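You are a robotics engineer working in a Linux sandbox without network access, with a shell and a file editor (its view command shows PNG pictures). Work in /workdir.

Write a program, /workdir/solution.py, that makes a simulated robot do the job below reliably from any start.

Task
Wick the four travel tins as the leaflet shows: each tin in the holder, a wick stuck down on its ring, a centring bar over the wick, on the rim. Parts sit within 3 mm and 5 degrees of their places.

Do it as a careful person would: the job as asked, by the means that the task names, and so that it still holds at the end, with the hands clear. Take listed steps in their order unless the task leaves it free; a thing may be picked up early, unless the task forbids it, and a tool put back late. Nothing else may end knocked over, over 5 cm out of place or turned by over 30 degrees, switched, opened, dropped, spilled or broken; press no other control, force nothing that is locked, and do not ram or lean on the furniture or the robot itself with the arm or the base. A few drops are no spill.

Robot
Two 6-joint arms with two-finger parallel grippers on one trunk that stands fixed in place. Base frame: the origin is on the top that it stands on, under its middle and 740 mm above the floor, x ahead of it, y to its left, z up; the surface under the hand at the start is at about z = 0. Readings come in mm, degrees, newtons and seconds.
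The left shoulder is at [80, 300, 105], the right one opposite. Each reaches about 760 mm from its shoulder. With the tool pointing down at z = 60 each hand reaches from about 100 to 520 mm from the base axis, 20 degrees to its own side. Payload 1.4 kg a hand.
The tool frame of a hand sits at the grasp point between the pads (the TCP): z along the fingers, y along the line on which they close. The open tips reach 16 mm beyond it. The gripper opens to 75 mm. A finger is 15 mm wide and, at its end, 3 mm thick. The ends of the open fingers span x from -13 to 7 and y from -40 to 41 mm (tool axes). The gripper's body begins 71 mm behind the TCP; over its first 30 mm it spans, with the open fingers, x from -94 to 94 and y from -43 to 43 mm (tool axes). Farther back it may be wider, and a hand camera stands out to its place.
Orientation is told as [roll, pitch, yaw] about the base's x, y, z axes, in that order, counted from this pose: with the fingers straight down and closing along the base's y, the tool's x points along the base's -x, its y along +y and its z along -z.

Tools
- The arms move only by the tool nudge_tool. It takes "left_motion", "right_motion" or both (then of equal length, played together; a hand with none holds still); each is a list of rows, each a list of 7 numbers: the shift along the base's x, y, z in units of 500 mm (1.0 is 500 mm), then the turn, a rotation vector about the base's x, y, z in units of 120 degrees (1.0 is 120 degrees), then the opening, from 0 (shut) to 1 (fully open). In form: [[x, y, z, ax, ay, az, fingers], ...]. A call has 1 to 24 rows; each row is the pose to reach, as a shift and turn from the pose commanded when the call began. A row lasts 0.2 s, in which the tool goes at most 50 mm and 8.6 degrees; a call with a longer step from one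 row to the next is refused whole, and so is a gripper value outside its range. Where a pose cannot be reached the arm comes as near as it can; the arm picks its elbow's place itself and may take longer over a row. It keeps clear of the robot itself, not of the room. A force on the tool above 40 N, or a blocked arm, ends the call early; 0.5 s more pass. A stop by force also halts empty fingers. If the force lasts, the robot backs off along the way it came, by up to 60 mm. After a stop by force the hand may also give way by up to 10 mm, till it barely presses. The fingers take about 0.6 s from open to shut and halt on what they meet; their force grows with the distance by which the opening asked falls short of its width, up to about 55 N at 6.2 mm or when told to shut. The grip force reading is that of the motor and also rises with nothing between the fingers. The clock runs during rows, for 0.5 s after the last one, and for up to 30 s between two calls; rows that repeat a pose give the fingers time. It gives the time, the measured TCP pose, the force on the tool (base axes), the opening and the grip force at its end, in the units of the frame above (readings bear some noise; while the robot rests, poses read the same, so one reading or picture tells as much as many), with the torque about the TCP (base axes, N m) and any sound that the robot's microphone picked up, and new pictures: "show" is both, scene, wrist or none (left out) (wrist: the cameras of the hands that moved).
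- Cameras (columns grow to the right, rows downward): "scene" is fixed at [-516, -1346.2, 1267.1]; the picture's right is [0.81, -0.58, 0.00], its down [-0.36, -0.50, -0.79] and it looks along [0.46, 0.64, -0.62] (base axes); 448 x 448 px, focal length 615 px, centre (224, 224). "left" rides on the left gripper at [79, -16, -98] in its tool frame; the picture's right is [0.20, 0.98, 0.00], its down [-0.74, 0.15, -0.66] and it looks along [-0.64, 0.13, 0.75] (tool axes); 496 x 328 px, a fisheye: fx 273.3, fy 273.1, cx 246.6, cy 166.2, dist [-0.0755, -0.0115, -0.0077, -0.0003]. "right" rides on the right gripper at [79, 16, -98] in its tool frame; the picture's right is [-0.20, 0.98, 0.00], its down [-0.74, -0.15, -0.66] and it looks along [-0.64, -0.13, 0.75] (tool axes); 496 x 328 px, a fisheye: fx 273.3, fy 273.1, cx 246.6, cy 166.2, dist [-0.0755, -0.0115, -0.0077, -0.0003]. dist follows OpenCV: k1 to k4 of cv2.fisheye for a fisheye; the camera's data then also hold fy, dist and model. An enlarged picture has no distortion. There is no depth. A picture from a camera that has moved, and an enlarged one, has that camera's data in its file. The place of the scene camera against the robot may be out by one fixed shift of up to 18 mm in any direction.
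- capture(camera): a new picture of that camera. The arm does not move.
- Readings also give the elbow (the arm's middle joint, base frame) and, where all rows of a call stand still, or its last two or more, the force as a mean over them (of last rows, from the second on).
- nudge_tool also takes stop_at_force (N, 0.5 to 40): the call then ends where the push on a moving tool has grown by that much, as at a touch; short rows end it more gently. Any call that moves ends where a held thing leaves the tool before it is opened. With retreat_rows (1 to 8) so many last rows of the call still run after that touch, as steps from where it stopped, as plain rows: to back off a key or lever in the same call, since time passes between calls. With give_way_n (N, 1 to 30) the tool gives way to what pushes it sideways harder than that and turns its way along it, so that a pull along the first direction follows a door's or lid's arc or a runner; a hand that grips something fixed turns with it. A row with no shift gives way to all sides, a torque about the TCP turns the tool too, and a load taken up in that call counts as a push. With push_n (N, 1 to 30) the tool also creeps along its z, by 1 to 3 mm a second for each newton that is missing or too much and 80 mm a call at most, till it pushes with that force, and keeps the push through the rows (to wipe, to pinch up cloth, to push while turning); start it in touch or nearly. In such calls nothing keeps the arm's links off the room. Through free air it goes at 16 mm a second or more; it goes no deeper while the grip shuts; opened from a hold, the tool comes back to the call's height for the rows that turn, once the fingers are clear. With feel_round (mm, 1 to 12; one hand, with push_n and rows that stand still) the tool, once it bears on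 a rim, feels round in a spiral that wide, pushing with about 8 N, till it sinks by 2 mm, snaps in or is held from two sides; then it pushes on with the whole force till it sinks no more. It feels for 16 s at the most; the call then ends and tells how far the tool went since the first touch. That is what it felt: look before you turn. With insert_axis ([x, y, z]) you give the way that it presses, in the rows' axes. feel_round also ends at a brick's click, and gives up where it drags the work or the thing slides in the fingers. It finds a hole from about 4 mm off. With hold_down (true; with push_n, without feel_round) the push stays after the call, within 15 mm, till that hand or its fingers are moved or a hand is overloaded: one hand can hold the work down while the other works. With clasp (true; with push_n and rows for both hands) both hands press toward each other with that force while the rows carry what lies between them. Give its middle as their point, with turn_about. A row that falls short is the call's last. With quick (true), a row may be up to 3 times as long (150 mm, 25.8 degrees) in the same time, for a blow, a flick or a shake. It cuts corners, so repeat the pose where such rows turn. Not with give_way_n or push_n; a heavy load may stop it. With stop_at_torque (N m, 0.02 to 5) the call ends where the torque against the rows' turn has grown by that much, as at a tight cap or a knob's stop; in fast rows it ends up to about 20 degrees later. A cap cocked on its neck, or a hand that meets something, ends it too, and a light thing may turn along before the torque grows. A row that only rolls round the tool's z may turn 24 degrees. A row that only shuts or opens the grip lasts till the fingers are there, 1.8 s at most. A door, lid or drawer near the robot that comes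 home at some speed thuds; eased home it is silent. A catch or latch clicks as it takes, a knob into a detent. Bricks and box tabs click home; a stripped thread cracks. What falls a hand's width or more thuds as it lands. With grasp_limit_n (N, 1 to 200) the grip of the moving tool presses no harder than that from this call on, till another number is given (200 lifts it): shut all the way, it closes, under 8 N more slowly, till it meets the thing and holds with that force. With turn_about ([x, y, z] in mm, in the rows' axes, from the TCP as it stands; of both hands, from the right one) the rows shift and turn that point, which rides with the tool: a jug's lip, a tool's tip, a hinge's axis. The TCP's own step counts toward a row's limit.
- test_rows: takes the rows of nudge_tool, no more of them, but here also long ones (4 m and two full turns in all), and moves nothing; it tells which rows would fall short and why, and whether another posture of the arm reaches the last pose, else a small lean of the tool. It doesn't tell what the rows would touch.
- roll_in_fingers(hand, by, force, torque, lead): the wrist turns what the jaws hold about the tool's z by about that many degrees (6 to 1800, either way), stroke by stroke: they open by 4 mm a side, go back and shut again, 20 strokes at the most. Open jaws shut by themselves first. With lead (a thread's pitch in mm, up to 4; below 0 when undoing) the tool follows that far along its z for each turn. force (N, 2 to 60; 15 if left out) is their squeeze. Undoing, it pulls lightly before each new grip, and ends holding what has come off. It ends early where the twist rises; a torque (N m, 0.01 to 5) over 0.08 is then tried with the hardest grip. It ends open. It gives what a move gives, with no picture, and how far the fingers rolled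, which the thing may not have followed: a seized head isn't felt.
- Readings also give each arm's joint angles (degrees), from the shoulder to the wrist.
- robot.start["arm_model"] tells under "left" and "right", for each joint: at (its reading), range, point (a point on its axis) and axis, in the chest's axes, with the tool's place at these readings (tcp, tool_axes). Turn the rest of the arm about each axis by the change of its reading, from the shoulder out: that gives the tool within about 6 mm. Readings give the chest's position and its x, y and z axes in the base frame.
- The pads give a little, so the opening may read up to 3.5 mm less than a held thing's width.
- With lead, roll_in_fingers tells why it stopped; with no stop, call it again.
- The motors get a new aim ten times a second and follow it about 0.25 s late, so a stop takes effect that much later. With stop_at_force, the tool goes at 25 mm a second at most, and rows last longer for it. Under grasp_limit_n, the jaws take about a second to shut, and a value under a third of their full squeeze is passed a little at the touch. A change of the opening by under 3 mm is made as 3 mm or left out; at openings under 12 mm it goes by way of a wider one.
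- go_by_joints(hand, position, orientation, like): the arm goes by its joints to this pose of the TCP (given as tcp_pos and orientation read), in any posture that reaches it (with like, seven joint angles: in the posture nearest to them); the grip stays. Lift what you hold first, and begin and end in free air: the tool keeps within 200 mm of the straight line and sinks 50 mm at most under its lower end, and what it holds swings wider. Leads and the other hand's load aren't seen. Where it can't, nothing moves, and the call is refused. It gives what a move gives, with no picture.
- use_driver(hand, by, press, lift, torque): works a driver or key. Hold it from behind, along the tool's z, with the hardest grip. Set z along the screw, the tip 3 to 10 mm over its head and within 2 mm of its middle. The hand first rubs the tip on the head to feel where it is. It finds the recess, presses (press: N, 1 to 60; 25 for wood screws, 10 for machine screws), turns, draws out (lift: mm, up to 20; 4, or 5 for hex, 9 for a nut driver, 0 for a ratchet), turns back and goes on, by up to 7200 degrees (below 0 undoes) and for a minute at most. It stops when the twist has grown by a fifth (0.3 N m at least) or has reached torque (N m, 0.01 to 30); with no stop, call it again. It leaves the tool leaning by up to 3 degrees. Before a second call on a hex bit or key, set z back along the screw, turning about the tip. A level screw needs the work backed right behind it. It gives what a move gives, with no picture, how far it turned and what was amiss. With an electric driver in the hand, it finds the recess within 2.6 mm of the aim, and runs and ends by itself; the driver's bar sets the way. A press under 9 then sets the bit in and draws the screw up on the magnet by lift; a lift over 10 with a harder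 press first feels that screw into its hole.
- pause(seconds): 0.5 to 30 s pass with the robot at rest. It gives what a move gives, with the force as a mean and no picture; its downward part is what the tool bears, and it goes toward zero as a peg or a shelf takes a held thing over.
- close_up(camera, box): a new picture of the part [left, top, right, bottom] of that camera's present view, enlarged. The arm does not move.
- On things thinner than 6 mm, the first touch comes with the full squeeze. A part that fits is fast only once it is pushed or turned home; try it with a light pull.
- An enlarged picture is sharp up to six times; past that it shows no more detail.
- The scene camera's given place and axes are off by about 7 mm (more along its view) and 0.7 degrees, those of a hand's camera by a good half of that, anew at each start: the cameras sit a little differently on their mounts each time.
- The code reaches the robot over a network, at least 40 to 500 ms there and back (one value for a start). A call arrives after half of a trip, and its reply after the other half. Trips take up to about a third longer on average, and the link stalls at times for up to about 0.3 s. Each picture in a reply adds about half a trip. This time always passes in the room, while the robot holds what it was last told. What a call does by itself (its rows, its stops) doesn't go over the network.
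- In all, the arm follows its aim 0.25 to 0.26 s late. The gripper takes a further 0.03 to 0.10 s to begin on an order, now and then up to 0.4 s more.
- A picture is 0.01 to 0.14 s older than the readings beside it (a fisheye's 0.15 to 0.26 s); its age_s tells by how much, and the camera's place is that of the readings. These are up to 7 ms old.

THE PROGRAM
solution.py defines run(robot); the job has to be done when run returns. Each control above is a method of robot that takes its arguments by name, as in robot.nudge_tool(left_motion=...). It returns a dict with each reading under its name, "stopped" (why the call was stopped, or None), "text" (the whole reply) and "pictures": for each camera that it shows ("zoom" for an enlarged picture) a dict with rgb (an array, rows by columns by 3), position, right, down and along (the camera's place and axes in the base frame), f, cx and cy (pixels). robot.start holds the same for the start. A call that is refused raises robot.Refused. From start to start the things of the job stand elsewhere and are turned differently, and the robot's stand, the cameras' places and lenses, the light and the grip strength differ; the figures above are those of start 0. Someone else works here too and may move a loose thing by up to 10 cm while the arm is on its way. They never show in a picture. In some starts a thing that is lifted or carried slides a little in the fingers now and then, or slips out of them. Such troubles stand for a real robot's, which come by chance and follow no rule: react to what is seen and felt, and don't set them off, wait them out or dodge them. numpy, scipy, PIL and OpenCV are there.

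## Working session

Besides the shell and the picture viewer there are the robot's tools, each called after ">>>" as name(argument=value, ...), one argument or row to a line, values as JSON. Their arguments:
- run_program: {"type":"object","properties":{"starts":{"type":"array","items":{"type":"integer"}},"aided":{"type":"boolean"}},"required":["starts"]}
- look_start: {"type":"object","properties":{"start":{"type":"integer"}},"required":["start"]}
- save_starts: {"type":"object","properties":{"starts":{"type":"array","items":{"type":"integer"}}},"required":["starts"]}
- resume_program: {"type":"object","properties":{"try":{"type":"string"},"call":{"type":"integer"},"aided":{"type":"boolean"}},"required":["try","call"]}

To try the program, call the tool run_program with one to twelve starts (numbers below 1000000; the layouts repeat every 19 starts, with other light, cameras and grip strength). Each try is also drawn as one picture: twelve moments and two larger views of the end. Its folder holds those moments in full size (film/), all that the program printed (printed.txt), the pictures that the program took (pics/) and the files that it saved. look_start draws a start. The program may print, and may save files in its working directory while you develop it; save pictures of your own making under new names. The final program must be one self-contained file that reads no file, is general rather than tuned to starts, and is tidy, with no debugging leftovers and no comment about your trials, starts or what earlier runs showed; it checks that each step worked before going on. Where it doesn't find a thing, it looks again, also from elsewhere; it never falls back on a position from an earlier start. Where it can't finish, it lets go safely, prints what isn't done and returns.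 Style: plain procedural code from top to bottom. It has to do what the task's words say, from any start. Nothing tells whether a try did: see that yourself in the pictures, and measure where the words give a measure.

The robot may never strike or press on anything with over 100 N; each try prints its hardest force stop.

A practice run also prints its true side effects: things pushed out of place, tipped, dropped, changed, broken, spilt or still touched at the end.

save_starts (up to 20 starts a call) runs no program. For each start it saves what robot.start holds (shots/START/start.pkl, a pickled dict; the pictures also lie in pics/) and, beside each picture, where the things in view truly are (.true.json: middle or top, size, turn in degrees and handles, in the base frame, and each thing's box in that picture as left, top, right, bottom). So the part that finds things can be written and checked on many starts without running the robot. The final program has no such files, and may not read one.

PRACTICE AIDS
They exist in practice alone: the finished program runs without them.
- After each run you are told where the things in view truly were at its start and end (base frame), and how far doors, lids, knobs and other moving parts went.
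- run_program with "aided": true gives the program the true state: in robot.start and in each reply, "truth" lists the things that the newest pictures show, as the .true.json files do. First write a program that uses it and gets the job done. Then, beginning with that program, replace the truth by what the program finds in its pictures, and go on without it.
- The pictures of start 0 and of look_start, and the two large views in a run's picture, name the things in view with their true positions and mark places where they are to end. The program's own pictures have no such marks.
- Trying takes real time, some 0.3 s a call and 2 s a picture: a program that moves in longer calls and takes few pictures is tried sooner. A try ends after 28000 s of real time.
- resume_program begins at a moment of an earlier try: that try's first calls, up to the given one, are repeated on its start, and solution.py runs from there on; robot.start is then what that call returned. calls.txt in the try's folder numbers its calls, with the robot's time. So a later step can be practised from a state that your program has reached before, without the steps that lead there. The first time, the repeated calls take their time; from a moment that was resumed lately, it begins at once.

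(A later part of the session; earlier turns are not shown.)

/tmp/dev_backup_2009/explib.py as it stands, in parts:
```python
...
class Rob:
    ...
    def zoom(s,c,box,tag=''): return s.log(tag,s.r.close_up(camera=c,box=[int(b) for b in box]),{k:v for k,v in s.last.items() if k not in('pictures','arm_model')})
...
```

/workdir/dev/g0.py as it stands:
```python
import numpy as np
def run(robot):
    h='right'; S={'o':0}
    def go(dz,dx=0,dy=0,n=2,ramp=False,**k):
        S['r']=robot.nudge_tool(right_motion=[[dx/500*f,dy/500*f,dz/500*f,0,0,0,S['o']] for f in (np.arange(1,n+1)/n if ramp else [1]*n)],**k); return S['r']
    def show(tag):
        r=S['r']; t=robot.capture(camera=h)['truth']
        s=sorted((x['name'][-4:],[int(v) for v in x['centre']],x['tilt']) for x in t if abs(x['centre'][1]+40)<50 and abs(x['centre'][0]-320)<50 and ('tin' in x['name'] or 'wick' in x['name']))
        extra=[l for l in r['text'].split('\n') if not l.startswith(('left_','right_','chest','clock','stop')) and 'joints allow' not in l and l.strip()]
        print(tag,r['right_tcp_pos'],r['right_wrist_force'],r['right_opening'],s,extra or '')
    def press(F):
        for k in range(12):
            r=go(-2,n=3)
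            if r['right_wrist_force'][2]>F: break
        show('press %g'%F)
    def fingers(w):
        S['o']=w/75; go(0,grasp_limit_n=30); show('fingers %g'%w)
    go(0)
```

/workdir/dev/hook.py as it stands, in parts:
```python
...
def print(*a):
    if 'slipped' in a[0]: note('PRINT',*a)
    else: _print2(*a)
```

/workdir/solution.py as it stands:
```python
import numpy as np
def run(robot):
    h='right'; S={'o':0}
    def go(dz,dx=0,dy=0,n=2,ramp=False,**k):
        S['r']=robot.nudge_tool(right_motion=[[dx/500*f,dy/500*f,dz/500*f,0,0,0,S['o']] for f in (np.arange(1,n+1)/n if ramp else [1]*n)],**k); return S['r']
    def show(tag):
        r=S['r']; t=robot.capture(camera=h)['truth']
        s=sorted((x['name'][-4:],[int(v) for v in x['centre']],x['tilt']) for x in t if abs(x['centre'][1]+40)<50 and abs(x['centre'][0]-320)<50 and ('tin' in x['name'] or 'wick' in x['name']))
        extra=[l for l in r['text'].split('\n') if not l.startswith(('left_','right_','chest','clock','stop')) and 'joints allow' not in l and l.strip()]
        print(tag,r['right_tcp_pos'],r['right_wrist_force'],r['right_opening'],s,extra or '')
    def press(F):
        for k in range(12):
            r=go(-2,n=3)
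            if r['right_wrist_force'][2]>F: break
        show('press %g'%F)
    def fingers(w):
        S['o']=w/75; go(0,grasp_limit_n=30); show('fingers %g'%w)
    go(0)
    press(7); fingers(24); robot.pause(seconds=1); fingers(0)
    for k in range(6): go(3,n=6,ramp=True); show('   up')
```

```bash
cd /workdir; ls; ls runs/002_start4/pics | head -40 | tr '\n' ' '; ls *.png dev/*.png 2>/dev/null | tr '\n' ' '; ls /tmp/*.png 2>/dev/null | head -80 | tr '\n' ' '; grep -n -i 'zoom' runs/002_start4/solution.py | tail -8
```

```text
dev
pics
runs
shots
solution.py
start0
000_left.json 000_left.png 000_right.json 000_right.png 000_scene.json 000_scene.png 001_zoom.json 001_zoom.png 002_zoom.json 002_zoom.png 003_zoom.json 003_zoom.png 004_zoom.json 004_zoom.png 005_zoom.json 005_zoom.png 006_zoom.json 006_zoom.png 007_zoom.json 007_zoom.png 008_zoom.json 008_zoom.png 009_zoom.json 009_zoom.png 010_zoom.json 010_zoom.png dev/chk159.png dev/chk_027_start154.png dev/chk_027_start159.png 11:    print(r['text']); print({k:v for k,v in r['pictures']['zoom'].items() if k!='rgb'}, r['pictures']['zoom']['rgb'].shape)
13:    print(r['text']); print({k:v for k,v in r['pictures']['zoom'].items() if k!='rgb'}, r['pictures']['zoom']['rgb'].shape)
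15:    print(r['text']); print({k:v for k,v in r['pictures']['zoom'].items() if k!='rgb'}, r['pictures']['zoom']['rgb'].shape)
```

```bash
cd /workdir; ls pics | head -30 | tr '\n' ' '; python3 - <<'E'
import glob,cv2,numpy as np
fs=sorted(glob.glob('runs/002_start4/pics/*zoom.png'))+sorted(glob.glob('runs/003_start4/pics/*zoom.png'))[:14]
out=[]
for f in fs:
    im=cv2.resize(cv2.imread(f),(200,200)); cv2.putText(im,f[5:8]+'/'+f.split('/')[-1][:3],(4,16),0,0.5,(0,255,255),1); out.append(im)
while len(out)%8: out.append(out[0]*0)
cv2.imwrite('dev/m.png',np.vstack([np.hstack(out[i:i+8]) for i in range(0,len(out),8)]))
E
```

```text
all_scene0.png all_scene1.png z.png z1.png 
```

View /workdir/dev/m.png

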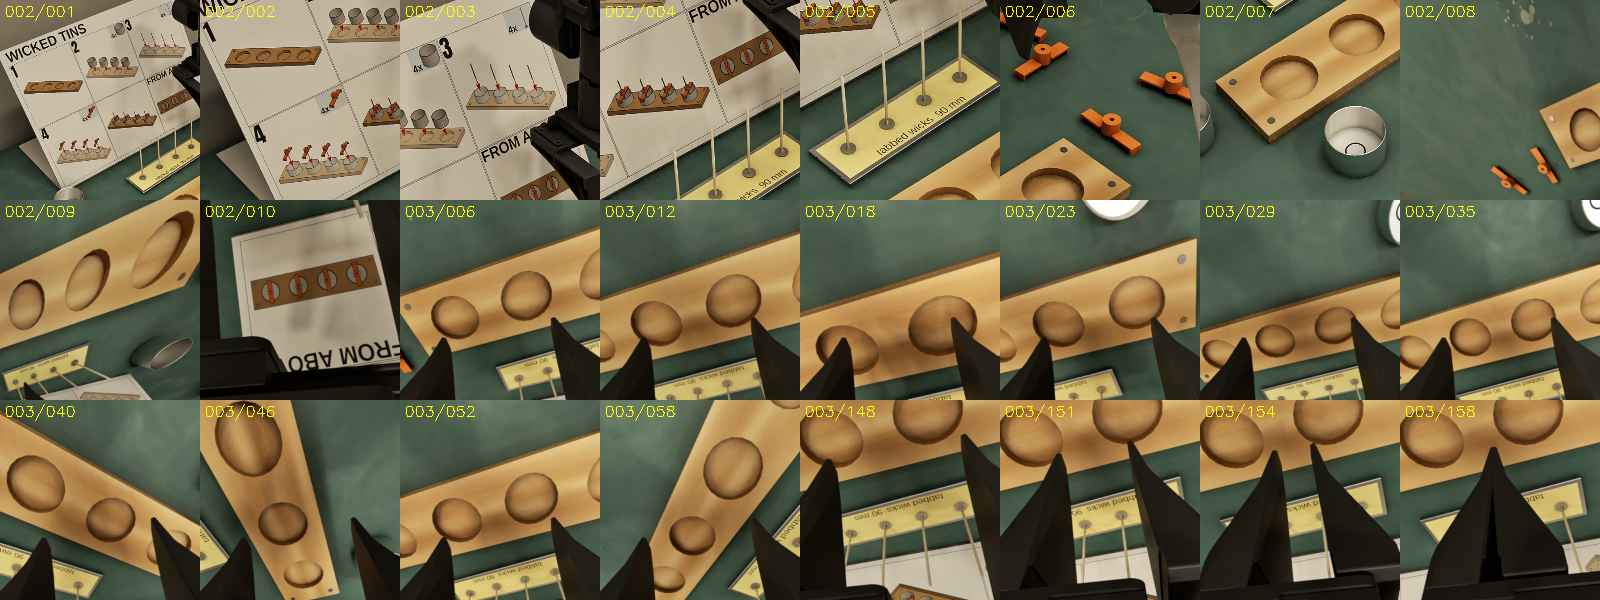

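```bash
cd /workdir/runs; for d in 007 008 009 010 011; do echo "=== $d"; sed -n '/^def run/,$p' ${d}_start4/solution.py | tail -22 | cut -c1-200; echo '--'; tail -22 ${d}_start4/printed.txt | cut -c1-200; done
```

```text
=== 007
def run(robot):
    begin(robot); h='right'
    WORLD['holder']=frame([320,-175,0])
    try:
        quick_cal(h,[([330,-290,160],0,8),([300,-175,170],30,8),([300,-80,150],60,10),([300,-100,120],-10,15),([320,-250,110],50,0),([330,-200,100],-40,5),([330,-130,90],20,0),([300,-300,130],70,15)])
        # table touch
        set_fingers(h,0)
        move(h,tool_pose([220,-250,40],15,0)); move(h,tool_pose([220,-250,22],15,0)); say('above',h)
        for z in (18,16,15,14,13,12,11,10):
            move(h,tool_pose([220,-250,z],15,0)); say('z%d'%z,h)
        move(h,tool_pose([220,-250,90],15,0)); set_fingers(h,75)
        move(h,tool_pose([213,-37,80],45,0)); move(h,tool_pose([213,-37,80],45,0)); look(h); say('over tin',h)
        move(h,tool_pose([213,-37,33],45,0),step=15); look(h); say('at tin',h)
        set_fingers(h,0,grasp_limit_n=15); say('grip',h); look(h)
        move(h,tool_pose([213,-37,70],45,0),step=15); say('lift',h); look(h); print(things(h,'tin'))
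        move(h,tool_pose([320,-40,70],45,0),step=20); say('over',h); look(h)
        move(h,tool_pose([320,-40,53],45,0),step=20); move(h,tool_pose([320,-40,53],45,0),step=20); say('over',h); look(h); print(things(h,'tin'))
        for z in (50,48,46,44,42,40,38,36):
            move(h,tool_pose([320,-40,z],45,0)); say('z%d'%z,h)
        look(h); print(things(h,'tin'))
    finally: _save()
--
23 z14 t 30.6 true [ 217.2 -251.6   37. ] F [0.0, -0.3, 0.5] op 0.0 36.3 None []
24 z13 t 31.5 true [ 217.1 -251.6   37.1] F [0.7, -0.3, -0.2] op 0.0 36.6 None []
25 z12 t 32.4 true [ 217.1 -251.6   37.1] F [0.1, 0.1, 0.3] op 0.0 37.0 None []
26 z11 t 33.2 true [ 217.1 -251.6   37.1] F [0.0, -0.7, 0.0] op 0.0 37.4 None []
27 z10 t 34.1 true [ 217.1 -251.6   37. ] F [-0.9, 0.3, 0.4] op 0.0 36.8 None []
32 over tin t 39.7 true [210.4 -36.1  81.2] F [0.1, 1.5, -0.5] op 74.5 0.1 None []
34 at tin t 41.4 true [208.7 -36.6  34.9] F [0.1, -0.3, 0.1] op 74.5 0.2 None []
35 grip t 43.9 true [209.1 -36.6  34.5] F [-0.1, 0.3, -0.5] op 56.5 13.7 None []
37 lift t 45.4 true [209.3 -36.2  69.3] F [-0.1, -0.2, -0.9] op 56.5 13.7 None []
[(' tin', [325.0, 254.0, 19.0], 13.0, 0), (' tin', [471.0, 48.0, 19.0], -101.0, 0), (' tin', [337.0, 78.0, 19.0], -131.0, 0), (' tin', [212.0, -34.0, 54.0], -78.0, 0)]
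40 over t 47.7 true [316.7 -38.3  72.7] F [-1.8, -1.1, -0.7] op 56.5 13.6 None []
43 over t 49.6 true [316.8 -38.6  53.3] F [-0.2, -0.6, 0.4] op 56.5 13.9 None []
[(' tin', [325.0, 254.0, 19.0], 13.0, 0), (' tin', [471.0, 48.0, 19.0], -101.0, 0), (' tin', [337.0, 78.0, 19.0], -131.0, 0), (' tin', [319.0, -36.0, 40.0], -78.0, 0)]
46 z50 t 51.0 true [317.6 -38.2  50.5] F [1.2, 1.5, 0.4] op 56.5 14.3 None []
47 z48 t 51.8 true [316.4 -38.4  48.9] F [-1.6, -1.9, -0.8] op 56.5 13.9 None []
48 z46 t 52.7 true [317.9 -38.3  48.4] F [0.1, -0.5, 2.0] op 56.5 13.4 None []
49 z44 t 53.5 true [317.8 -38.9  47.1] F [2.0, 1.3, 9.1] op 56.8 14.0 None []
50 z42 t 54.4 true [315.1 -39.7  44. ] F [1.8, -1.5, 8.7] op 56.8 14.6 None []
51 z40 t 55.3 true [315.9 -41.3  40. ] F [-0.3, -0.7, 7.3] op 56.8 14.6 None []
52 z38 t 56.1 true [316.1 -40.9  39.3] F [-0.2, -0.6, 7.3] op 56.8 14.8 None []
53 z36 t 57.0 true [315.8 -40.5  38.6] F [1.4, 0.3, 9.7] op 56.8 13.5 None []
[(' tin', [325.0, 254.0, 19.0], 13.0, 0), (' tin', [471.0, 48.0, 19.0], -101.0, 0), (' tin', [337.0, 78.0, 19.0], -131.0, 0), (' tin', [320.0, -40.0, 29.0], -78.0, 9)]
=== 008
def run(robot):
    begin(robot); h='right'
    WORLD['holder']=frame([320,-175,0])
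    try:
        quick_cal(h,[([330,-290,160],0,8),([300,-175,170],30,8),([300,-80,150],60,10),([300,-100,120],-10,15),([320,-250,110],50,0),([330,-200,100],-40,5),([330,-130,90],20,0),([300,-300,130],70,15)])
        set_fingers(h,0)
        move(h,tool_pose([240,-150,40],40,0)); move(h,tool_pose([240,-150,22],40,0)); say('above',h)
        for z in (18,16,15,14,13,12,11,10):
            move(h,tool_pose([240,-150,z],40,0)); say('z%d'%z,h)
        move(h,tool_pose([240,-150,90],40,0)); set_fingers(h,75)
        move(h,tool_pose([213,-37,80],45,0)); move(h,tool_pose([213,-37,80],45,0)); look_closer(h,cylinder([213,-37],32,0,38)); say('over tin',h)
        move(h,tool_pose([213,-37,31],45,0),step=15); look_closer(h,cylinder([213,-37],32,0,38)); say('at tin',h)
        set_fingers(h,0,grasp_limit_n=30); say('grip',h)
        move(h,tool_pose([213,-37,70],45,0),step=15); say('lift',h); print(things(h,'tin')[-1])
        move(h,tool_pose([320,-40,70],45,0),step=20); say('over',h)
        for off in ((0,0),(1,0),(0,1.5),(-1.5,1.5),(2,-2),(-3,-1)):
            p=np.array([320,-40,51])+[*off,0]
            move(h,tool_pose(p,45,0),step=10); move(h,tool_pose(p,45,0),step=20); say('over %s'%(off,),h); look_closer(h,cylinder([320,-40],40,16,58)); print(things(h,'tin')[-1])
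            stand(h,2,push_n=10,feel_round=4); say('felt',h); print(things(h,'tin')[-1])
            move(h,shifted(true_pose(h),[0,0,22]),step=8); say('out',h)
    finally: _save()
--
(' tin', [320.0, -40.0, 26.0], -79.0, 1)
52 out t 91.5 true [317.7 -44.1  50.5] F [0.1, 0.1, -0.9] op 56.5 27.6 None ['stops so far: 1, the hardest at 42 N']
54 over (0, 1.5) t 93.3 true [319.7 -38.8  50.8] F [1.4, 1.4, -0.7] op 56.5 27.0 None ['stops so far: 1, the hardest at 42 N']
(' tin', [320.0, -40.0, 42.0], -79.0, 1)
57 felt t 112.1 true [320.3 -39.6  33. ] F [-1.0, 0.1, 7.8] op 56.5 27.0 None ['the right tool went since the first touch: [-0.4, -0.4, 0.1]', 'stops so far: 1, the hardest at 42 N']
(' tin', [320.0, -40.0, 26.0], -79.0, 2)
59 out t 113.6 true [320.3 -40.   49.4] F [-0.9, -0.7, -1.4] op 56.5 27.1 None ['stops so far: 1, the hardest at 42 N']
61 over (-1.5, 1.5) t 115.3 true [318.3 -38.5  50.8] F [0.3, -0.1, -0.3] op 56.5 27.2 None ['stops so far: 1, the hardest at 42 N']
(' tin', [319.0, -40.0, 42.0], -78.0, 1)
64 felt t 134.0 true [318.6 -40.1  32.6] F [0.9, 0.2, 7.4] op 56.5 26.5 None ['the right tool went since the first touch: [-0.4, -0.7, -0.2]', 'stops so far: 1, the hardest at 42 N']
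(' tin', [319.0, -40.0, 26.0], -79.0, 1)
66 out t 135.5 true [316.7 -39.7  48.8] F [-0.4, -0.5, -0.4] op 56.5 26.9 None ['stops so far: 1, the hardest at 42 N']
68 over (2, -2) t 137.3 true [322.4 -42.1  51.9] F [0.0, 0.0, -0.4] op 56.5 26.8 None ['stops so far: 1, the hardest at 42 N']
(' tin', [322.0, -42.0, 44.0], -78.0, 0)
71 felt t 155.4 true [317.1 -44.4  41.6] F [1.4, 0.1, 6.6] op 56.5 27.2 None ['the right tool went since the first touch: [-2.3, -2.8, -0.7]', 'stops so far: 1, the hardest at 42 N']
(' tin', [320.0, -45.0, 35.0], -78.0, 2)
73 out t 156.9 true [311.8 -50.   60.1] F [0.0, -0.1, -1.2] op 56.5 26.7 None ['stops so far: 1, the hardest at 42 N']
75 over (-3, -1) t 158.8 true [317.2 -40.2  50.2] F [-1.2, -0.6, -0.5] op 56.5 27.0 None ['stops so far: 1, the hardest at 42 N']
(' tin', [317.0, -41.0, 43.0], -78.0, 3)
78 felt t 177.6 true [318.6 -39.9  32.6] F [-1.2, 0.1, 7.9] op 56.5 26.7 None ['the right tool went since the first touch: [-0.5, -0.5, 0.0]', 'stops so far: 1, the hardest at 42 N']
(' tin', [319.0, -40.0, 26.0], -79.0, 0)
80 out t 179.1 true [316.8 -42.1  48.9] F [0.4, -0.2, -0.5] op 56.5 27.0 None ['stops so far: 1, the hardest at 42 N']
=== 009
        move(h,tool_pose([446,-116,120],15,10)); look_closer(h,cylinder(w,10,6,96))
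        move(h,tool_pose([446,-116,76],15,10),step=15); move(h,tool_pose([446,-116,76],15,10),step=15); say('at wick',h); look_closer(h,cylinder(w,10,6,96))
        set_fingers(h,0,grasp_limit_n=30); say('grip',h); look_closer(h,cylinder(w,10,6,96)); print(near('wick',w))
        for z in (78,81,84,88,95):
            move(h,tool_pose([446,-116,z],15,10)); say('up',h)
        print(near('tabbed',w))
        move(h,tool_pose([446,-116,122],15,10)); look_closer(h,cylinder(w,10,50,140))
        move(h,tool_pose([320,-40,122],15,10),step=20); move(h,tool_pose([320,-40,122],15,10)); say('over',h); look(h); look_closer(h,cylinder([320,-40],30,6,120)); print(near('tabbed',[320,-40]))
        move(h,tool_pose([320,-40,86],15,10),step=10); say('low',h);look_closer(h,cylinder([320,-40],30,6,50)); print(near('tabbed',[320,-40]))
        for z in (80,78,77,76,75,74,73):
            move(h,tool_pose([320,-40,z],15,10)); say('down',h)
        look_closer(h,cylinder([320,-40],30,6,100)); print(near('tabbed',[320,-40]))
        for z in (76,79,82):
            move(h,tool_pose([320,-40,z],15,10)); say('pull',h); print(near('tabbed',[320,-40]),near('tin',[320,-40]))
        move(h,tool_pose([320,-40,70],15,10),stop_at_force=8,step=3); say('press',h)
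        set_fingers(h,24); say('open',h); move(h,tool_pose([320,-40,130],15,10)); look_closer(h,cylinder([320,-40],30,6,100));print(near('tabbed',[320,-40]))
        set_fingers(h,40)
        b=[349,-421]
        move(h,tool_pose([300,-200,135],0,5)); move(h,tool_pose([349,-421,70],0,0)); look_closer(h,cylinder(b,38,0,22))
        move(h,tool_pose([349,-421,70],-90,0)); look_closer(h,cylinder(b,38,0,22))
        move(h,tool_pose([300,-421,35],0,30)); look_closer(h,cylinder(b,38,0,22))
    finally: _save()
--
([447.0, -116.0, 70.0], 92.0, 0, [25.0, 115.0])
33 over t 35.7 true [320.5 -39.2 122.5] F [1.7, 2.1, 0.6] op 1.5 30.5 None []
([320.0, -39.0, 94.0], 91.0, 1, [49.0, 139.0])
37 low t 37.8 true [319.4 -40.5  86.5] F [0.4, 0.9, 0.6] op 1.5 30.3 None []
([319.0, -41.0, 58.0], 90.0, 1, [13.0, 103.0])
40 down t 39.1 true [319.4 -39.6  82.2] F [0.5, 0.5, 5.8] op 1.5 30.5 None []
41 down t 40.0 true [319.3 -40.1  81.5] F [1.1, -0.2, 13.9] op 1.5 30.6 None []
42 down t 40.9 true [319.9 -41.   80.5] F [-1.2, -0.7, 18.4] op 1.5 31.1 None []
43 down t 41.8 true [318.5 -41.   78.6] F [-1.1, -0.6, 25.7] op 1.5 30.9 None []
44 down t 42.6 true [318.7 -41.8  75.4] F [-0.8, -1.5, 27.4] op 1.5 30.4 None []
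45 down t 43.5 true [318.9 -41.1  74.8] F [-0.8, -2.4, 28.0] op 1.5 30.6 None []
46 down t 44.4 true [319.  -41.6  74.2] F [-1.1, -2.7, 31.2] op 1.5 30.8 None []
([320.0, -40.0, 55.0], 90.0, 0, [9.0, 100.0])
49 pull t 45.7 true [319.5 -40.9  74.5] F [-1.9, -3.8, 27.5] op 1.5 30.7 None []
([321.0, -40.0, 55.0], 90.0, 0, [10.0, 100.0]) ([320.0, -39.0, 25.0], -79.0, 0, [6.0, 44.0])
52 pull t 47.0 true [320.7 -38.8  78.4] F [-2.6, -2.2, 26.4] op 1.5 30.9 None []
([321.0, -40.0, 54.0], 90.0, 1, [9.0, 99.0]) ([320.0, -39.0, 25.0], -79.0, 0, [6.0, 44.0])
55 pull t 48.4 true [320.8 -38.7  80. ] F [-1.1, -3.8, 21.3] op 1.5 30.4 None []
([321.0, -40.0, 54.0], 89.0, 0, [9.0, 99.0]) ([320.0, -39.0, 25.0], -79.0, 0, [6.0, 44.0])
58 press t 50.4 true [320.1 -39.7  81. ] F [-1.4, -0.7, 13.6] op 1.5 30.5 stopped in row 4 (right hand): the force on the tool changed by as much as was asked; the commanded pose now lies on the row's
59 open t 51.7 true [319.1 -41.   75.8] F [-0.9, 0.4, 0.3] op 23.5 0.1 None []
([321.0, -40.0, 55.0], 89.0, 0, [10.0, 100.0])
=== 010
            rel([0,0,-d]); stand(h,2); say('down %s'%d,h)
            rel([0,0,d+3]); a,b=near('tabbed',[320,-40]),near('travel',[320,-40]); print(a,b)
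            rel([0,0,-3])
            if b[3][0]>7: break
        move(h,tool_pose([320,-39,70],15,10),stop_at_force=8,step=3); say('press',h)
        set_fingers(h,24); move(h,tool_pose([320,-40,130],15,10)); print(near('tabbed',[320,-40]))
        set_fingers(h,40)
        b=[349,-421]
        move(h,tool_pose([300,-200,135],0,5)); move(h,tool_pose([349,-421,70],-1,0))
        move(h,tool_pose([349,-421,21],-1,0),step=12); move(h,tool_pose([349,-421,21],-1,0),step=12); look_closer(h,cylinder(b,38,0,22))
        set_fingers(h,0,grasp_limit_n=30); say('grip',h); look_closer(h,cylinder(b,38,0,22)); print(near('bar',b))
        move(h,tool_pose([320,-300,130],0,0)); move(h,tool_pose([320,-60,130],0,0)); say('near',h); look_closer(h,cylinder([320,-50],40,30,130)); print(near('bar',[320,-60]))
        for off in ((0,0),(2,0),(0,3),(-4,0),(0,-5),(6,0)):
            p=np.array([320,-39,124])+[*off,0]
            move(h,tool_pose(p,0,0)); move(h,tool_pose(p,0,0)); say('over %s'%(off,),h); print(near('bar',[320,-40]),near('tabbed',[320,-40]))
            if off==(0,0): look_closer(h,cylinder([320,-40],40,30,130))
            move(h,tool_pose(p-[0,0,32],0,0),step=4,stop_at_force=4); say('down',h); print(near('bar',[320,-40]),near('tabbed',[320,-40]),near('travel',[320,-40])); look_closer(h,cylinder([320,-40],40
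            move(h,tool_pose(p,0,0),step=8)
        p=np.array([320,-39,124]); move(h,tool_pose(p,0,0))
        move(h,tool_pose(p-[0,0,70],0,0),step=5,stop_at_force=5); say('seated',h); look_closer(h,cylinder([320,-40],40,10,70))
        set_fingers(h,36); move(h,tool_pose(p+[0,0,6],0,0)); print(near('bar',[320,-40]),near('tabbed',[320,-40]),near('travel',[320,-40])); look_closer(h,cylinder([320,-40],40,10,100))
    finally: _save()
--
81 over (2, 0) t 80.2 true [321.8 -39.2 124.3] F [0.2, -1.0, -1.1] op 17.0 27.8  []
([321.0, -39.0, 113.0], 180.0, 0, [102.0, 123.0]) ([320.0, -40.0, 55.0], 88.0, 0, [10.0, 100.0])
84 down t 83.1 true [321.4 -39.3  90.5] F [0.9, 2.2, 1.0] op 17.0 28.1  []
([320.0, -40.0, 78.0], 180.0, 1, [67.0, 89.0]) ([320.0, -40.0, 55.0], 88.0, 0, [10.0, 100.0]) ([319.0, -41.0, 25.0], -79.0, 0, [6.0, 44.0])
91 over (0, 3) t 87.5 true [319.3 -35.5 124.3] F [0.0, -0.7, -0.4] op 17.0 27.7  []
([319.0, -36.0, 112.0], 179.0, 1, [101.0, 123.0]) ([320.0, -40.0, 55.0], 88.0, 0, [10.0, 100.0])
94 down t 90.4 true [319.1 -35.6  92.1] F [0.7, 0.6, 0.0] op 17.0 28.0  []
([319.0, -37.0, 80.0], 180.0, 0, [69.0, 91.0]) ([320.0, -38.0, 55.0], 88.0, 2, [10.0, 100.0]) ([319.0, -41.0, 25.0], -79.0, 0, [6.0, 44.0])
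101 over (-4, 0) t 94.5 true [315.8 -38.4 123.9] F [-0.4, -0.8, -0.2] op 17.0 28.1  []
([316.0, -39.0, 112.0], 180.0, 0, [101.0, 123.0]) ([320.0, -40.0, 55.0], 88.0, 0, [10.0, 100.0])
104 down t 97.2 true [315.6 -39.8  91.7] F [0.4, 0.7, 0.9] op 17.0 28.6  []
([315.0, -41.0, 80.0], 179.0, 0, [69.0, 91.0]) ([318.0, -40.0, 55.0], 88.0, 3, [10.0, 101.0]) ([319.0, -41.0, 25.0], -79.0, 0, [6.0, 44.0])
111 over (0, -5) t 101.7 true [319.7 -42.8 124.5] F [-0.8, -0.6, -0.5] op 17.0 28.0  []
([318.0, -42.0, 113.0], 180.0, 0, [102.0, 124.0]) ([320.0, -40.0, 55.0], 88.0, 0, [10.0, 100.0])
114 down t 104.6 true [318.8 -44.6  92.9] F [-0.5, 0.0, 0.0] op 17.0 28.2  []
([318.0, -45.0, 81.0], 180.0, 1, [70.0, 92.0]) ([320.0, -42.0, 55.0], 88.0, 4, [10.0, 101.0]) ([319.0, -41.0, 25.0], -79.0, 0, [6.0, 44.0])
121 over (6, 0) t 108.7 true [325.7 -38.7 124.2] F [-1.0, -0.5, -1.0] op 17.0 28.0  []
([325.0, -39.0, 112.0], 179.0, 0, [101.0, 123.0]) ([320.0, -40.0, 55.0], 88.0, 0, [10.0, 100.0])
124 down t 111.6 true [325.9 -40.1  92.2] F [-0.2, 1.3, 1.2] op 17.0 27.7  []
([325.0, -41.0, 80.0], 180.0, 1, [69.0, 91.0]) ([322.0, -40.0, 55.0], 88.0, 2, [10.0, 101.0]) ([319.0, -41.0, 25.0], -79.0, 0, [6.0, 44.0])
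131 seated t 118.6 true [320.2 -39.4  59.9] F [0.3, -1.3, -0.6] op 17.0 28.3 stopped in row 1 []
([319.0, -40.0, 48.0], 179.0, 0, [38.0, 59.0]) ([320.0, -40.0, 55.0], 88.0, 0, [10.0, 100.0]) ([319.0, -40.0, 25.0], -79.0, 0, [6.0, 44.0])
=== 011
def run(robot):
    begin(robot); h='right'; out=[]
    move(h,tool_pose([280,-300,150],0,5))
    here=read_pose(h); first=True
    for z in (24,100):
      for rel in (0,30,60,90,115,-60,-90):
        for tilt in (-20,0,15):
            P=[tool_pose([60+r,-300,z],rel,tilt) for r in range(260,70,-10)]
            rows=[[*(c[:3]/500),*(c[3:]/120),0.5] for c in (difference(p,here) for p in P)]
            r=robot.test_rows(right_motion=np.round(rows,5).tolist())
            if first: print({k:v for k,v in r.items() if k!='pictures'}); first=False
            a,m=joint_angles(h,P)
            out.append((z,rel,tilt,r['text'],a,m))
    _pk.dump(out,open('rows.pkl','wb'))
    print(ARMS[h]['range'],ARMS[h]['points'])
--
{'stopped': None, 'text': "right hand would fall short: row 16, 17, 18, 19 (row 16: the arm would meet the robot's body; short by 12.0 mm and 0.0 degrees; no clear posture reaches the last pose from h
[[-148.  173.]
 [ -88.  118.]
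 [   2.  175.]
 [ -88.   88.]
 [   2.  178.]
 [-118.  118.]] [[  60.1 -299.7   64.2]
 [  80.1 -299.6  105.1]
 [ 191.1 -299.2  344.7]
 [ 441.9 -298.2  371.4]
 [ 481.7 -298.   297.6]
 [ 442.4 -298.   262.1]]
```

```bash
cd /workdir/runs; sed -n '/^def run/,$p' 010_start4/solution.py | head -24 | cut -c1-220; head -48 010_start4/printed.txt | cut -c1-170
```

```text
def run(robot):
    begin(robot); h='right'; preset(h)
    WORLD['holder']=frame([320,-175,0])
    def rel(d,**o): return play(h,[shifted(read_pose(h),d)],**o)
    try:
        move(h,tool_pose([300,-175,130],30,5))
        move(h,tool_pose([213,-37,80],45,0)); move(h,tool_pose([213,-37,31],45,0),step=15)
        set_fingers(h,0,grasp_limit_n=30)
        move(h,tool_pose([213,-37,70],45,0),step=15)
        move(h,tool_pose([320,-39,70],45,0),step=20); move(h,tool_pose([320,-39,51],45,0),step=20)
        move(h,tool_pose([320,-39,29],45,0),step=5,stop_at_force=8)
        set_fingers(h,75); move(h,tool_pose([320,-39,100],45,0))
        set_fingers(h,24); w=[446,-116]
        move(h,tool_pose([420,-116,130],15,10)); move(h,tool_pose([446,-116,120],15,10))
        move(h,tool_pose([446,-116,76],15,10),step=15); move(h,tool_pose([446,-116,76],15,10),step=15)
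        set_fingers(h,0,grasp_limit_n=30)
        move(h,tool_pose([446,-116,122],15,10))
        move(h,tool_pose([320,-39,122],15,10),step=20)
        move(h,tool_pose([320,-39,88],15,10),step=10); move(h,tool_pose([320,-39,88],15,10),step=10); say('low',h); print(near('tabbed',[320,-40]))
        for d in (4,5,5.5,6,7,8,10):
            rel([0,0,-d]); stand(h,2); say('down %s'%d,h)
            rel([0,0,d+3]); a,b=near('tabbed',[320,-40]),near('travel',[320,-40]); print(a,b)
            rel([0,0,-3])
            if b[3][0]>7: break
20 low t 31.0 true [320.1 -39.1  87.8] F [0.4, -0.6, -0.1] op 1.5 30.8  []
([319.0, -39.0, 60.0], 91.0, 0, [15.0, 105.0])
23 down 4 t 33.1 true [320.6 -38.9  83.8] F [-0.2, 0.8, -0.1] op 1.5 30.1  []
([320.0, -39.0, 61.0], 91.0, 0, [16.0, 106.0]) ([319.0, -40.0, 25.0], -78.0, 0, [6.0, 44.0])
29 down 5 t 37.2 true [320.9 -38.6  83. ] F [-0.5, -0.3, -0.2] op 1.5 30.3  []
([321.0, -39.0, 62.0], 90.0, 0, [17.0, 107.0]) ([319.0, -40.0, 25.0], -78.0, 0, [6.0, 44.0])
35 down 5.5 t 41.2 true [320.7 -39.5  82.8] F [0.1, 0.0, -0.3] op 1.5 31.0  []
([320.0, -39.0, 62.0], 90.0, 0, [17.0, 107.0]) ([319.0, -40.0, 25.0], -78.0, 0, [6.0, 44.0])
41 down 6 t 45.3 true [321.5 -38.6  82.6] F [0.4, 0.2, 0.5] op 1.5 30.8  []
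([321.0, -38.0, 63.0], 89.0, 0, [18.0, 108.0]) ([319.0, -40.0, 25.0], -78.0, 0, [6.0, 44.0])
47 down 7 t 49.3 true [321.1 -39.   82.3] F [-0.2, 0.9, 3.0] op 1.5 30.3  []
([321.0, -39.0, 62.0], 88.0, 0, [17.0, 107.0]) ([319.0, -40.0, 32.0], -79.0, 0, [13.0, 51.0])
52 press t 53.1 true [320.9 -39.6  83. ] F [-0.4, 0.8, 0.7] op 1.5 31.0 stopped in row 5 []
([320.0, -40.0, 55.0], 88.0, 0, [10.0, 100.0])
62 grip t 65.9 true [ 349.8 -420.9   20.3] F [0.5, -1.2, -0.4] op 17.0 26.9  []
([349.0, -421.0, 11.0], 179.0, 0, [0.0, 22.0])
66 near t 70.8 true [319.6 -60.  132.1] F [-2.4, -1.7, -0.7] op 17.0 28.5  []
([318.0, -60.0, 120.0], 180.0, 0, [110.0, 131.0])
70 over (0, 0) t 72.9 true [320.5 -39.  123.6] F [-1.5, -1.3, -1.2] op 17.0 28.6  []
([320.0, -40.0, 112.0], 179.0, 0, [101.0, 123.0]) ([320.0, -40.0, 55.0], 88.0, 0, [10.0, 100.0])
74 down t 75.9 true [318.9 -39.9  91. ] F [1.1, 1.6, -0.7] op 17.0 27.8  []
([318.0, -41.0, 79.0], 179.0, 1, [68.0, 90.0]) ([320.0, -40.0, 55.0], 88.0, 1, [10.0, 100.0]) ([319.0, -41.0, 25.0], -79.0, 0, [6.0, 44.0])
81 over (2, 0) t 80.2 true [321.8 -39.2 124.3] F [0.2, -1.0, -1.1] op 17.0 27.8  []
([321.0, -39.0, 113.0], 180.0, 0, [102.0, 123.0]) ([320.0, -40.0, 55.0], 88.0, 0, [10.0, 100.0])
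84 down t 83.1 true [321.4 -39.3  90.5] F [0.9, 2.2, 1.0] op 17.0 28.1  []
([320.0, -40.0, 78.0], 180.0, 1, [67.0, 89.0]) ([320.0, -40.0, 55.0], 88.0, 0, [10.0, 100.0]) ([319.0, -41.0, 25.0], -79.0, 0, [6.0, 44.0])
91 over (0, 3) t 87.5 true [319.3 -35.5 124.3] F [0.0, -0.7, -0.4] op 17.0 27.7  []
([319.0, -36.0, 112.0], 179.0, 1, [101.0, 123.0]) ([320.0, -40.0, 55.0], 88.0, 0, [10.0, 100.0])
94 down t 90.4 true [319.1 -35.6  92.1] F [0.7, 0.6, 0.0] op 17.0 28.0  []
([319.0, -37.0, 80.0], 180.0, 0, [69.0, 91.0]) ([320.0, -38.0, 55.0], 88.0, 2, [10.0, 100.0]) ([319.0, -41.0, 25.0], -79.0, 0, [6.0, 44.0])
101 over (-4, 0) t 94.5 true [315.8 -38.4 123.9] F [-0.4, -0.8, -0.2] op 17.0 28.1  []
([316.0, -39.0, 112.0], 180.0, 0, [101.0, 123.0]) ([320.0, -40.0, 55.0], 88.0, 0, [10.0, 100.0])
104 down t 97.2 true [315.6 -39.8  91.7] F [0.4, 0.7, 0.9] op 17.0 28.6  []
([315.0, -41.0, 80.0], 179.0, 0, [69.0, 91.0]) ([318.0, -40.0, 55.0], 88.0, 3, [10.0, 101.0]) ([319.0, -41.0, 25.0], -79.0, 0, [6.0, 44.0])
111 over (0, -5) t 101.7 true [319.7 -42.8 124.5] F [-0.8, -0.6, -0.5] op 17.0 28.0  []
([318.0, -42.0, 113.0], 180.0, 0, [102.0, 124.0]) ([320.0, -40.0, 55.0], 88.0, 0, [10.0, 100.0])
114 down t 104.6 true [318.8 -44.6  92.9] F [-0.5, 0.0, 0.0] op 17.0 28.2  []
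([318.0, -45.0, 81.0], 180.0, 1, [70.0, 92.0]) ([320.0, -42.0, 55.0], 88.0, 4, [10.0, 101.0]) ([319.0, -41.0, 25.0], -79.0, 0, [6.0, 44.0])
121 over (6, 0) t 108.7 true [325.7 -38.7 124.2] F [-1.0, -0.5, -1.0] op 17.0 28.0  []
([325.0, -39.0, 112.0], 179.0, 0, [101.0, 123.0]) ([320.0, -40.0, 55.0], 88.0, 0, [10.0, 100.0])
124 down t 111.6 true [325.9 -40.1  92.2] F [-0.2, 1.3, 1.2] op 17.0 27.7  []
([325.0, -41.0, 80.0], 180.0, 1, [69.0, 91.0]) ([322.0, -40.0, 55.0], 88.0, 2, [10.0, 101.0]) ([319.0, -41.0, 25.0], -79.0, 0, [6.0, 44.0])
131 seated t 118.6 true [320.2 -39.4  59.9] F [0.3, -1.3, -0.6] op 17.0 28.3 stopped in row 1 []
([319.0, -40.0, 48.0], 179.0, 0, [38.0, 59.0]) ([320.0, -40.0, 55.0], 88.0, 0, [10.0, 100.0]) ([319.0, -40.0, 25.0], -79.0, 0, [6.0, 44.0])
```

```bash
cd /workdir/dev; sed -i 's/^            if r\[.right_wrist_force.\]\[2\]>F: break/            print("      ",r["right_tcp_pos"],r["right_wrist_force"],r["right_ft_torque"])\n&/' g0.py; (cat g0.py; cat <<'E'
    go(0,1,2.5); show('centred')
    press(7)
    for k in range(3): go(3,n=6,ramp=True); show('   up')
E
) > ../solution.py
```

```text
(no output)
```

>>> resume_program(
  try="023_start125",
  call=260,
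  aided=true,
)

```text
start 125: the program ran to its end; ended at 366 s after 14 calls; force stops 0; side effects: wt wick1 is still touched; picture: runs/031_start125/film.png
truly, at the start (base frame, mm): travel tin middle [136.0, 73.0, 19.0], turned -114.0 degrees; tabbed wick middle [470.0, -57.0, 51.0], turned 79.0 degrees; centring bar middle [339.0, -458.0, 11.0], turned 171.0 degrees; travel tin middle [557.0, 113.0, 19.0], turned -158.0 degrees; tabbed wick middle [461.0, -104.0, 51.0], turned 79.0 degrees; centring bar middle [222.0, -436.0, 11.0], turned -151.0 degrees; travel tin middle [360.0, 175.0, 19.0], turned -170.0 degrees; tabbed wick middle [451.0, -151.0, 51.0], turned 79.0 degrees; centring bar middle [434.0, -312.0, 11.0], turned 33.0 degrees; travel tin middle [240.0, 57.0, 19.0], turned 56.0 degrees; tabbed wick middle [442.0, -198.0, 51.0], turned 79.0 degrees; centring bar middle [364.0, -579.0, 11.0], turned 78.0 degrees; wick plate middle [451.0, -127.0, 3.0], turned -101.0 degrees; leaflet middle [619.0, -175.0, 133.0], turned -90.0 degrees; wick spool middle [630.0, 325.0, 40.0], turned 90.0 degrees; lid carton middle [630.0, -655.0, 40.0], turned -97.0 degrees
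truly, at the end (base frame, mm): travel tin middle [320.0, -219.0, 25.0], turned 173.0 degrees; tabbed wick middle [321.0, -39.0, 58.0], turned 65.0 degrees; centring bar middle [339.0, -458.0, 11.0], turned 171.0 degrees; travel tin middle [320.0, -129.0, 25.0], turned -172.0 degrees; tabbed wick middle [319.0, -220.0, 55.0], turned 50.0 degrees; centring bar middle [222.0, -436.0, 11.0], turned -151.0 degrees; travel tin middle [320.0, -39.0, 25.0], turned 163.0 degrees; tabbed wick middle [321.0, -311.0, 55.0], turned 33.0 degrees; centring bar middle [434.0, -312.0, 11.0], turned 33.0 degrees; travel tin middle [320.0, -311.0, 25.0], turned -47.0 degrees; tabbed wick middle [321.0, -129.0, 55.0], turned 64.0 degrees; wick plate middle [450.0, -126.0, 3.0], turned -101.0 degrees; leaflet middle [619.0, -175.0, 133.0], turned -90.0 degrees; mould tube middle [340.0, 810.0, 45.0], turned 90.0 degrees; mould tube middle [340.0, 880.0, 45.0], turned 90.0 degrees; mould tube middle [408.0, 845.0, 45.0], turned 90.0 degrees
centred [322.3, -38.5, 79.9] [0.2, -0.2, -1.0] 1.6 [(' tin', [319, -40, 25], 0), ('wick', [320, -40, 59], 1)] 
       [322.5, -38.6, 78.4] [0.1, 0.1, -0.2] [-0.02, 0.0, 0.04]
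       [323.1, -38.3, 76.3] [0.3, 0.2, -0.1] [-0.01, -0.01, 0.0]
       [323.1, -38.4, 75.5] [0.7, 1.6, 5.1] [-0.07, 0.03, 0.01]
       [322.8, -38.2, 75.1] [0.6, 0.1, 9.6] [-0.07, 0.1, 0.0]
press 7 [322.8, -38.2, 75.1] [0.6, 0.1, 9.6] 1.6 [(' tin', [319, -40, 25], 0), ('wick', [321, -39, 55], 0)] 
   up [323.0, -38.0, 75.6] [0.4, -0.2, 4.1] 1.6 [(' tin', [320, -40, 25], 0), ('wick', [321, -39, 55], 1)] 
   up [323.3, -38.4, 76.8] [0.2, -0.1, -0.6] 1.6 [(' tin', [320, -39, 25], 0), ('wick', [321, -39, 56], 1)] 
   up [322.7, -37.9, 79.2] [0.3, -0.1, -0.1] 1.6 [(' tin', [320, -39, 25], 0), ('wick', [321, -39, 58], 1)]
```

```bash
cd /workdir/dev; (cat g0.py; cat <<'E'
    def light(F,step):
        out=[]
        for k in range(14):
            r=go(-step if S['r']['right_tcp_pos'][2]<77 else -2)
            out.append((r['right_tcp_pos'][2],r['right_wrist_force'][2]))
            if r['right_wrist_force'][2]>F: break
        print(out[-4:]); show('light %g'%F)
    go(0,0.5,1.5)
    for F in (1.2,2,2,3,4,5,7,9):
        light(F,0.8); go(6); show('   up')
E
) > ../solution.py
```

```text
(no output)
```

>>> resume_program(
  try="023_start125",
  call=260,
  aided=true,
)

```text
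start 125: the program ran to its end; ended at 403 s after 59 calls; force stops 0; side effects: wt wick1 is still touched; picture: runs/032_start125/film.png
truly, at the start (base frame, mm): travel tin middle [136.0, 73.0, 19.0], turned -114.0 degrees; tabbed wick middle [470.0, -57.0, 51.0], turned 79.0 degrees; centring bar middle [339.0, -458.0, 11.0], turned 171.0 degrees; travel tin middle [557.0, 113.0, 19.0], turned -158.0 degrees; tabbed wick middle [461.0, -104.0, 51.0], turned 79.0 degrees; centring bar middle [222.0, -436.0, 11.0], turned -151.0 degrees; travel tin middle [360.0, 175.0, 19.0], turned -170.0 degrees; tabbed wick middle [451.0, -151.0, 51.0], turned 79.0 degrees; centring bar middle [434.0, -312.0, 11.0], turned 33.0 degrees; travel tin middle [240.0, 57.0, 19.0], turned 56.0 degrees; tabbed wick middle [442.0, -198.0, 51.0], turned 79.0 degrees; centring bar middle [364.0, -579.0, 11.0], turned 78.0 degrees; wick plate middle [451.0, -127.0, 3.0], turned -101.0 degrees; leaflet middle [619.0, -175.0, 133.0], turned -90.0 degrees; wick spool middle [630.0, 325.0, 40.0], turned 90.0 degrees; lid carton middle [630.0, -655.0, 40.0], turned -97.0 degrees
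truly, at the end (base frame, mm): travel tin middle [320.0, -219.0, 25.0], turned 173.0 degrees; tabbed wick middle [320.0, -40.0, 57.0], turned 66.0 degrees; centring bar middle [339.0, -458.0, 11.0], turned 171.0 degrees; travel tin middle [320.0, -129.0, 25.0], turned -172.0 degrees; tabbed wick middle [319.0, -220.0, 55.0], turned 50.0 degrees; centring bar middle [222.0, -436.0, 11.0], turned -151.0 degrees; travel tin middle [320.0, -39.0, 25.0], turned 163.0 degrees; tabbed wick middle [321.0, -311.0, 55.0], turned 33.0 degrees; centring bar middle [434.0, -312.0, 11.0], turned 33.0 degrees; travel tin middle [320.0, -311.0, 25.0], turned -47.0 degrees; tabbed wick middle [321.0, -129.0, 55.0], turned 64.0 degrees; wick plate middle [450.0, -126.0, 3.0], turned -101.0 degrees; leaflet middle [619.0, -175.0, 133.0], turned -90.0 degrees; mould tube middle [340.0, 810.0, 45.0], turned 90.0 degrees; mould tube middle [340.0, 880.0, 45.0], turned 90.0 degrees; mould tube middle [408.0, 845.0, 45.0], turned 90.0 degrees
[(78.2, 0.1), (76.2, 0.3), (75.7, 4.0)]
light 1.2 [322.5, -39.7, 75.7] [0.0, 0.9, 4.0] 1.6 [(' tin', [319, -40, 25], 0), ('wick', [320, -40, 55], 1)] 
   up [322.6, -39.3, 80.0] [-0.8, -1.0, -0.3] 1.6 [(' tin', [319, -40, 25], 0), ('wick', [320, -40, 59], 1)] 
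[(79.0, -0.3), (77.6, 1.1), (75.6, 5.3)]
light 2 [322.4, -39.1, 75.6] [0.1, 0.9, 5.3] 1.6 [(' tin', [319, -40, 25], 0), ('wick', [320, -40, 55], 1)] 
   up [322.3, -38.9, 79.9] [-0.1, -0.4, 0.0] 1.6 [(' tin', [319, -40, 25], 0), ('wick', [320, -40, 59], 1)] 
[(78.9, 0.1), (76.7, -0.2), (76.1, 1.1), (76.0, 3.1)]
light 2 [321.8, -39.6, 76.0] [0.5, 1.0, 3.1] 1.6 [(' tin', [319, -40, 25], 0), ('wick', [320, -41, 55], 1)] 
   up [322.8, -39.3, 79.8] [-0.3, -0.3, -0.8] 1.6 [(' tin', [319, -40, 25], 0), ('wick', [320, -40, 59], 1)] 
[(78.3, 0.4), (77.0, 0.4), (75.7, 3.8)]
light 3 [321.8, -39.3, 75.7] [0.1, 1.2, 3.8] 1.6 [(' tin', [319, -40, 25], 0), ('wick', [320, -40, 55], 1)] 
   up [320.8, -39.6, 80.3] [-0.2, 0.0, -0.8] 1.6 [(' tin', [319, -40, 25], 0), ('wick', [319, -41, 59], 1)] 
[(79.9, -0.1), (78.1, -0.3), (75.9, 1.6), (75.5, 4.7)]
light 4 [321.4, -40.0, 75.5] [0.4, 0.7, 4.7] 1.6 [(' tin', [319, -40, 25], 0), ('wick', [319, -41, 55], 1)] 
   up [321.3, -39.6, 79.4] [-0.3, -0.5, -0.1] 1.6 [(' tin', [320, -40, 25], 0), ('wick', [319, -41, 58], 1)] 
[(76.3, 1.2), (75.7, 1.2), (75.5, 4.1), (75.6, 5.8)]
light 5 [320.9, -39.2, 75.6] [0.4, 0.8, 5.8] 1.6 [(' tin', [320, -39, 25], 0), ('wick', [319, -40, 55], 1)] 
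   up [321.6, -39.5, 79.0] [-0.6, -0.4, -0.7] 1.6 [(' tin', [320, -39, 25], 0), ('wick', [319, -40, 58], 1)] 
[(75.7, 4.1), (75.7, 4.6), (75.7, 4.1), (75.5, 7.5)]
light 7 [321.8, -39.2, 75.5] [1.6, 0.6, 7.5] 1.6 [(' tin', [320, -39, 25], 0), ('wick', [320, -40, 55], 1)] 
   up [321.2, -39.8, 78.5] [-0.3, 0.1, 0.3] 1.6 [(' tin', [320, -39, 25], 0), ('wick', [319, -41, 57], 1)] 
[(75.6, 3.3), (75.4, 3.0), (75.2, 7.9), (74.8, 11.9)]
light 9 [321.6, -39.9, 74.8] [-1.2, -2.3, 11.9] 1.6 [(' tin', [320, -39, 25], 0), ('wick', [319, -41, 55], 1)] 
   up [321.9, -39.2, 78.2] [-0.8, -1.1, 0.5] 1.6 [(' tin', [320, -39, 25], 0), ('wick', [320, -40, 57], 1)]
```

```bash
cd /workdir/dev; cat > g1.py <<'E'
    def lean():
        fingers(24)
        w=np.radians(48.6); side=np.array([-np.sin(w),np.cos(w)])
        go(12,n=3,ramp=True); go(0,*(side*8),n=3,ramp=True); show('near')
        for k in range(9): go(0,*(side*3.5),n=3,ramp=True); show('lean %d'%k)
        go(0,*(-side*36),n=20,ramp=True); show('back')
E
(cat g0.py g1.py; echo "    go(0,0.5,1.5); press(7); lean()") > ../solution.py
```

```text
(no output)
```

>>> resume_program(
  try="023_start125",
  call=260,
  aided=true,
)

```text
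start 125: the program ran to its end; ended at 383 s after 32 calls; force stops 0; side effects: none; picture: runs/033_start125/film.png
truly, at the start (base frame, mm): travel tin middle [136.0, 73.0, 19.0], turned -114.0 degrees; tabbed wick middle [470.0, -57.0, 51.0], turned 79.0 degrees; centring bar middle [339.0, -458.0, 11.0], turned 171.0 degrees; travel tin middle [557.0, 113.0, 19.0], turned -158.0 degrees; tabbed wick middle [461.0, -104.0, 51.0], turned 79.0 degrees; centring bar middle [222.0, -436.0, 11.0], turned -151.0 degrees; travel tin middle [360.0, 175.0, 19.0], turned -170.0 degrees; tabbed wick middle [451.0, -151.0, 51.0], turned 79.0 degrees; centring bar middle [434.0, -312.0, 11.0], turned 33.0 degrees; travel tin middle [240.0, 57.0, 19.0], turned 56.0 degrees; tabbed wick middle [442.0, -198.0, 51.0], turned 79.0 degrees; centring bar middle [364.0, -579.0, 11.0], turned 78.0 degrees; wick plate middle [451.0, -127.0, 3.0], turned -101.0 degrees; leaflet middle [619.0, -175.0, 133.0], turned -90.0 degrees; wick spool middle [630.0, 325.0, 40.0], turned 90.0 degrees; lid carton middle [630.0, -655.0, 40.0], turned -97.0 degrees
truly, at the end (base frame, mm): travel tin middle [320.0, -219.0, 25.0], turned 173.0 degrees; tabbed wick middle [320.0, -40.0, 55.0], turned 65.0 degrees; centring bar middle [339.0, -458.0, 11.0], turned 171.0 degrees; travel tin middle [320.0, -129.0, 25.0], turned -172.0 degrees; tabbed wick middle [319.0, -220.0, 55.0], turned 50.0 degrees; centring bar middle [222.0, -436.0, 11.0], turned -151.0 degrees; travel tin middle [319.0, -40.0, 25.0], turned 162.0 degrees; tabbed wick middle [321.0, -311.0, 55.0], turned 33.0 degrees; centring bar middle [434.0, -312.0, 11.0], turned 33.0 degrees; travel tin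 middle [320.0, -311.0, 25.0], turned -47.0 degrees; tabbed wick middle [321.0, -129.0, 55.0], turned 64.0 degrees; wick plate middle [450.0, -126.0, 3.0], turned -101.0 degrees; leaflet middle [619.0, -175.0, 133.0], turned -90.0 degrees; mould tube middle [340.0, 810.0, 45.0], turned 90.0 degrees; mould tube middle [340.0, 880.0, 45.0], turned 90.0 degrees; mould tube middle [408.0, 845.0, 45.0], turned 90.0 degrees
       [322.1, -38.9, 78.0] [0.3, -1.0, 0.5] [0.0, 0.01, -0.02]
       [322.0, -39.4, 76.0] [-0.1, -0.3, 0.6] [0.0, 0.01, -0.02]
       [322.2, -39.5, 75.2] [0.6, 0.9, 5.6] [-0.04, 0.04, 0.01]
       [322.4, -39.7, 74.9] [0.2, 0.3, 9.4] [-0.05, 0.11, 0.03]
press 7 [322.4, -39.7, 74.9] [0.2, 0.3, 9.4] 1.6 [(' tin', [319, -40, 25], 0), ('wick', [320, -40, 55], 0)] 
fingers 24 [321.8, -40.1, 72.5] [-1.3, -0.3, 0.8] 23.7 [(' tin', [320, -40, 25], 0), ('wick', [321, -40, 55], 0)] 
near [317.0, -34.1, 82.5] [0.7, -0.1, 0.2] 23.7 [(' tin', [320, -40, 25], 0), ('wick', [321, -40, 55], 0)] 
lean 0 [312.8, -32.0, 83.1] [0.5, 0.1, 0.5] 23.7 [(' tin', [319, -40, 25], 0), ('wick', [319, -40, 55], 1)] 
lean 1 [310.3, -30.3, 82.9] [1.1, 1.0, 0.8] 23.7 [(' tin', [319, -40, 25], 0), ('wick', [317, -38, 55], 5)] 
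lean 2 [307.7, -27.3, 83.0] [-0.6, -0.4, -0.7] 23.7 [(' tin', [319, -40, 25], 0), ('wick', [315, -36, 56], 9)] 
lean 3 [304.8, -25.1, 82.1] [0.0, 0.4, 0.9] 23.7 [(' tin', [319, -40, 25], 0), ('wick', [313, -34, 56], 13)] 
lean 4 [302.8, -22.0, 83.0] [-0.2, -0.4, -0.1] 23.7 [(' tin', [319, -40, 25], 0), ('wick', [305, -28, 54], 25)] 
lean 5 [300.0, -19.8, 83.0] [-0.3, -0.5, -0.4] 23.7 [(' tin', [319, -40, 25], 0), ('wick', [304, -27, 53], 27)] 
lean 6 [297.6, -17.2, 83.1] [-1.7, -1.0, -0.8] 23.7 [(' tin', [319, -40, 25], 0), ('wick', [303, -26, 53], 29)] 
lean 7 [295.2, -15.2, 82.9] [0.3, -0.6, 0.3] 23.7 [(' tin', [319, -40, 25], 0), ('wick', [301, -25, 52], 32)] 
lean 8 [292.5, -13.2, 83.5] [1.0, 0.4, 0.4] 23.7 [(' tin', [319, -40, 25], 0), ('wick', [300, -24, 51], 34)] 
back [319.9, -36.5, 83.2] [-1.0, -0.4, -1.3] 23.7 [(' tin', [319, -40, 25], 0), ('wick', [321, -41, 55], 1)]
```

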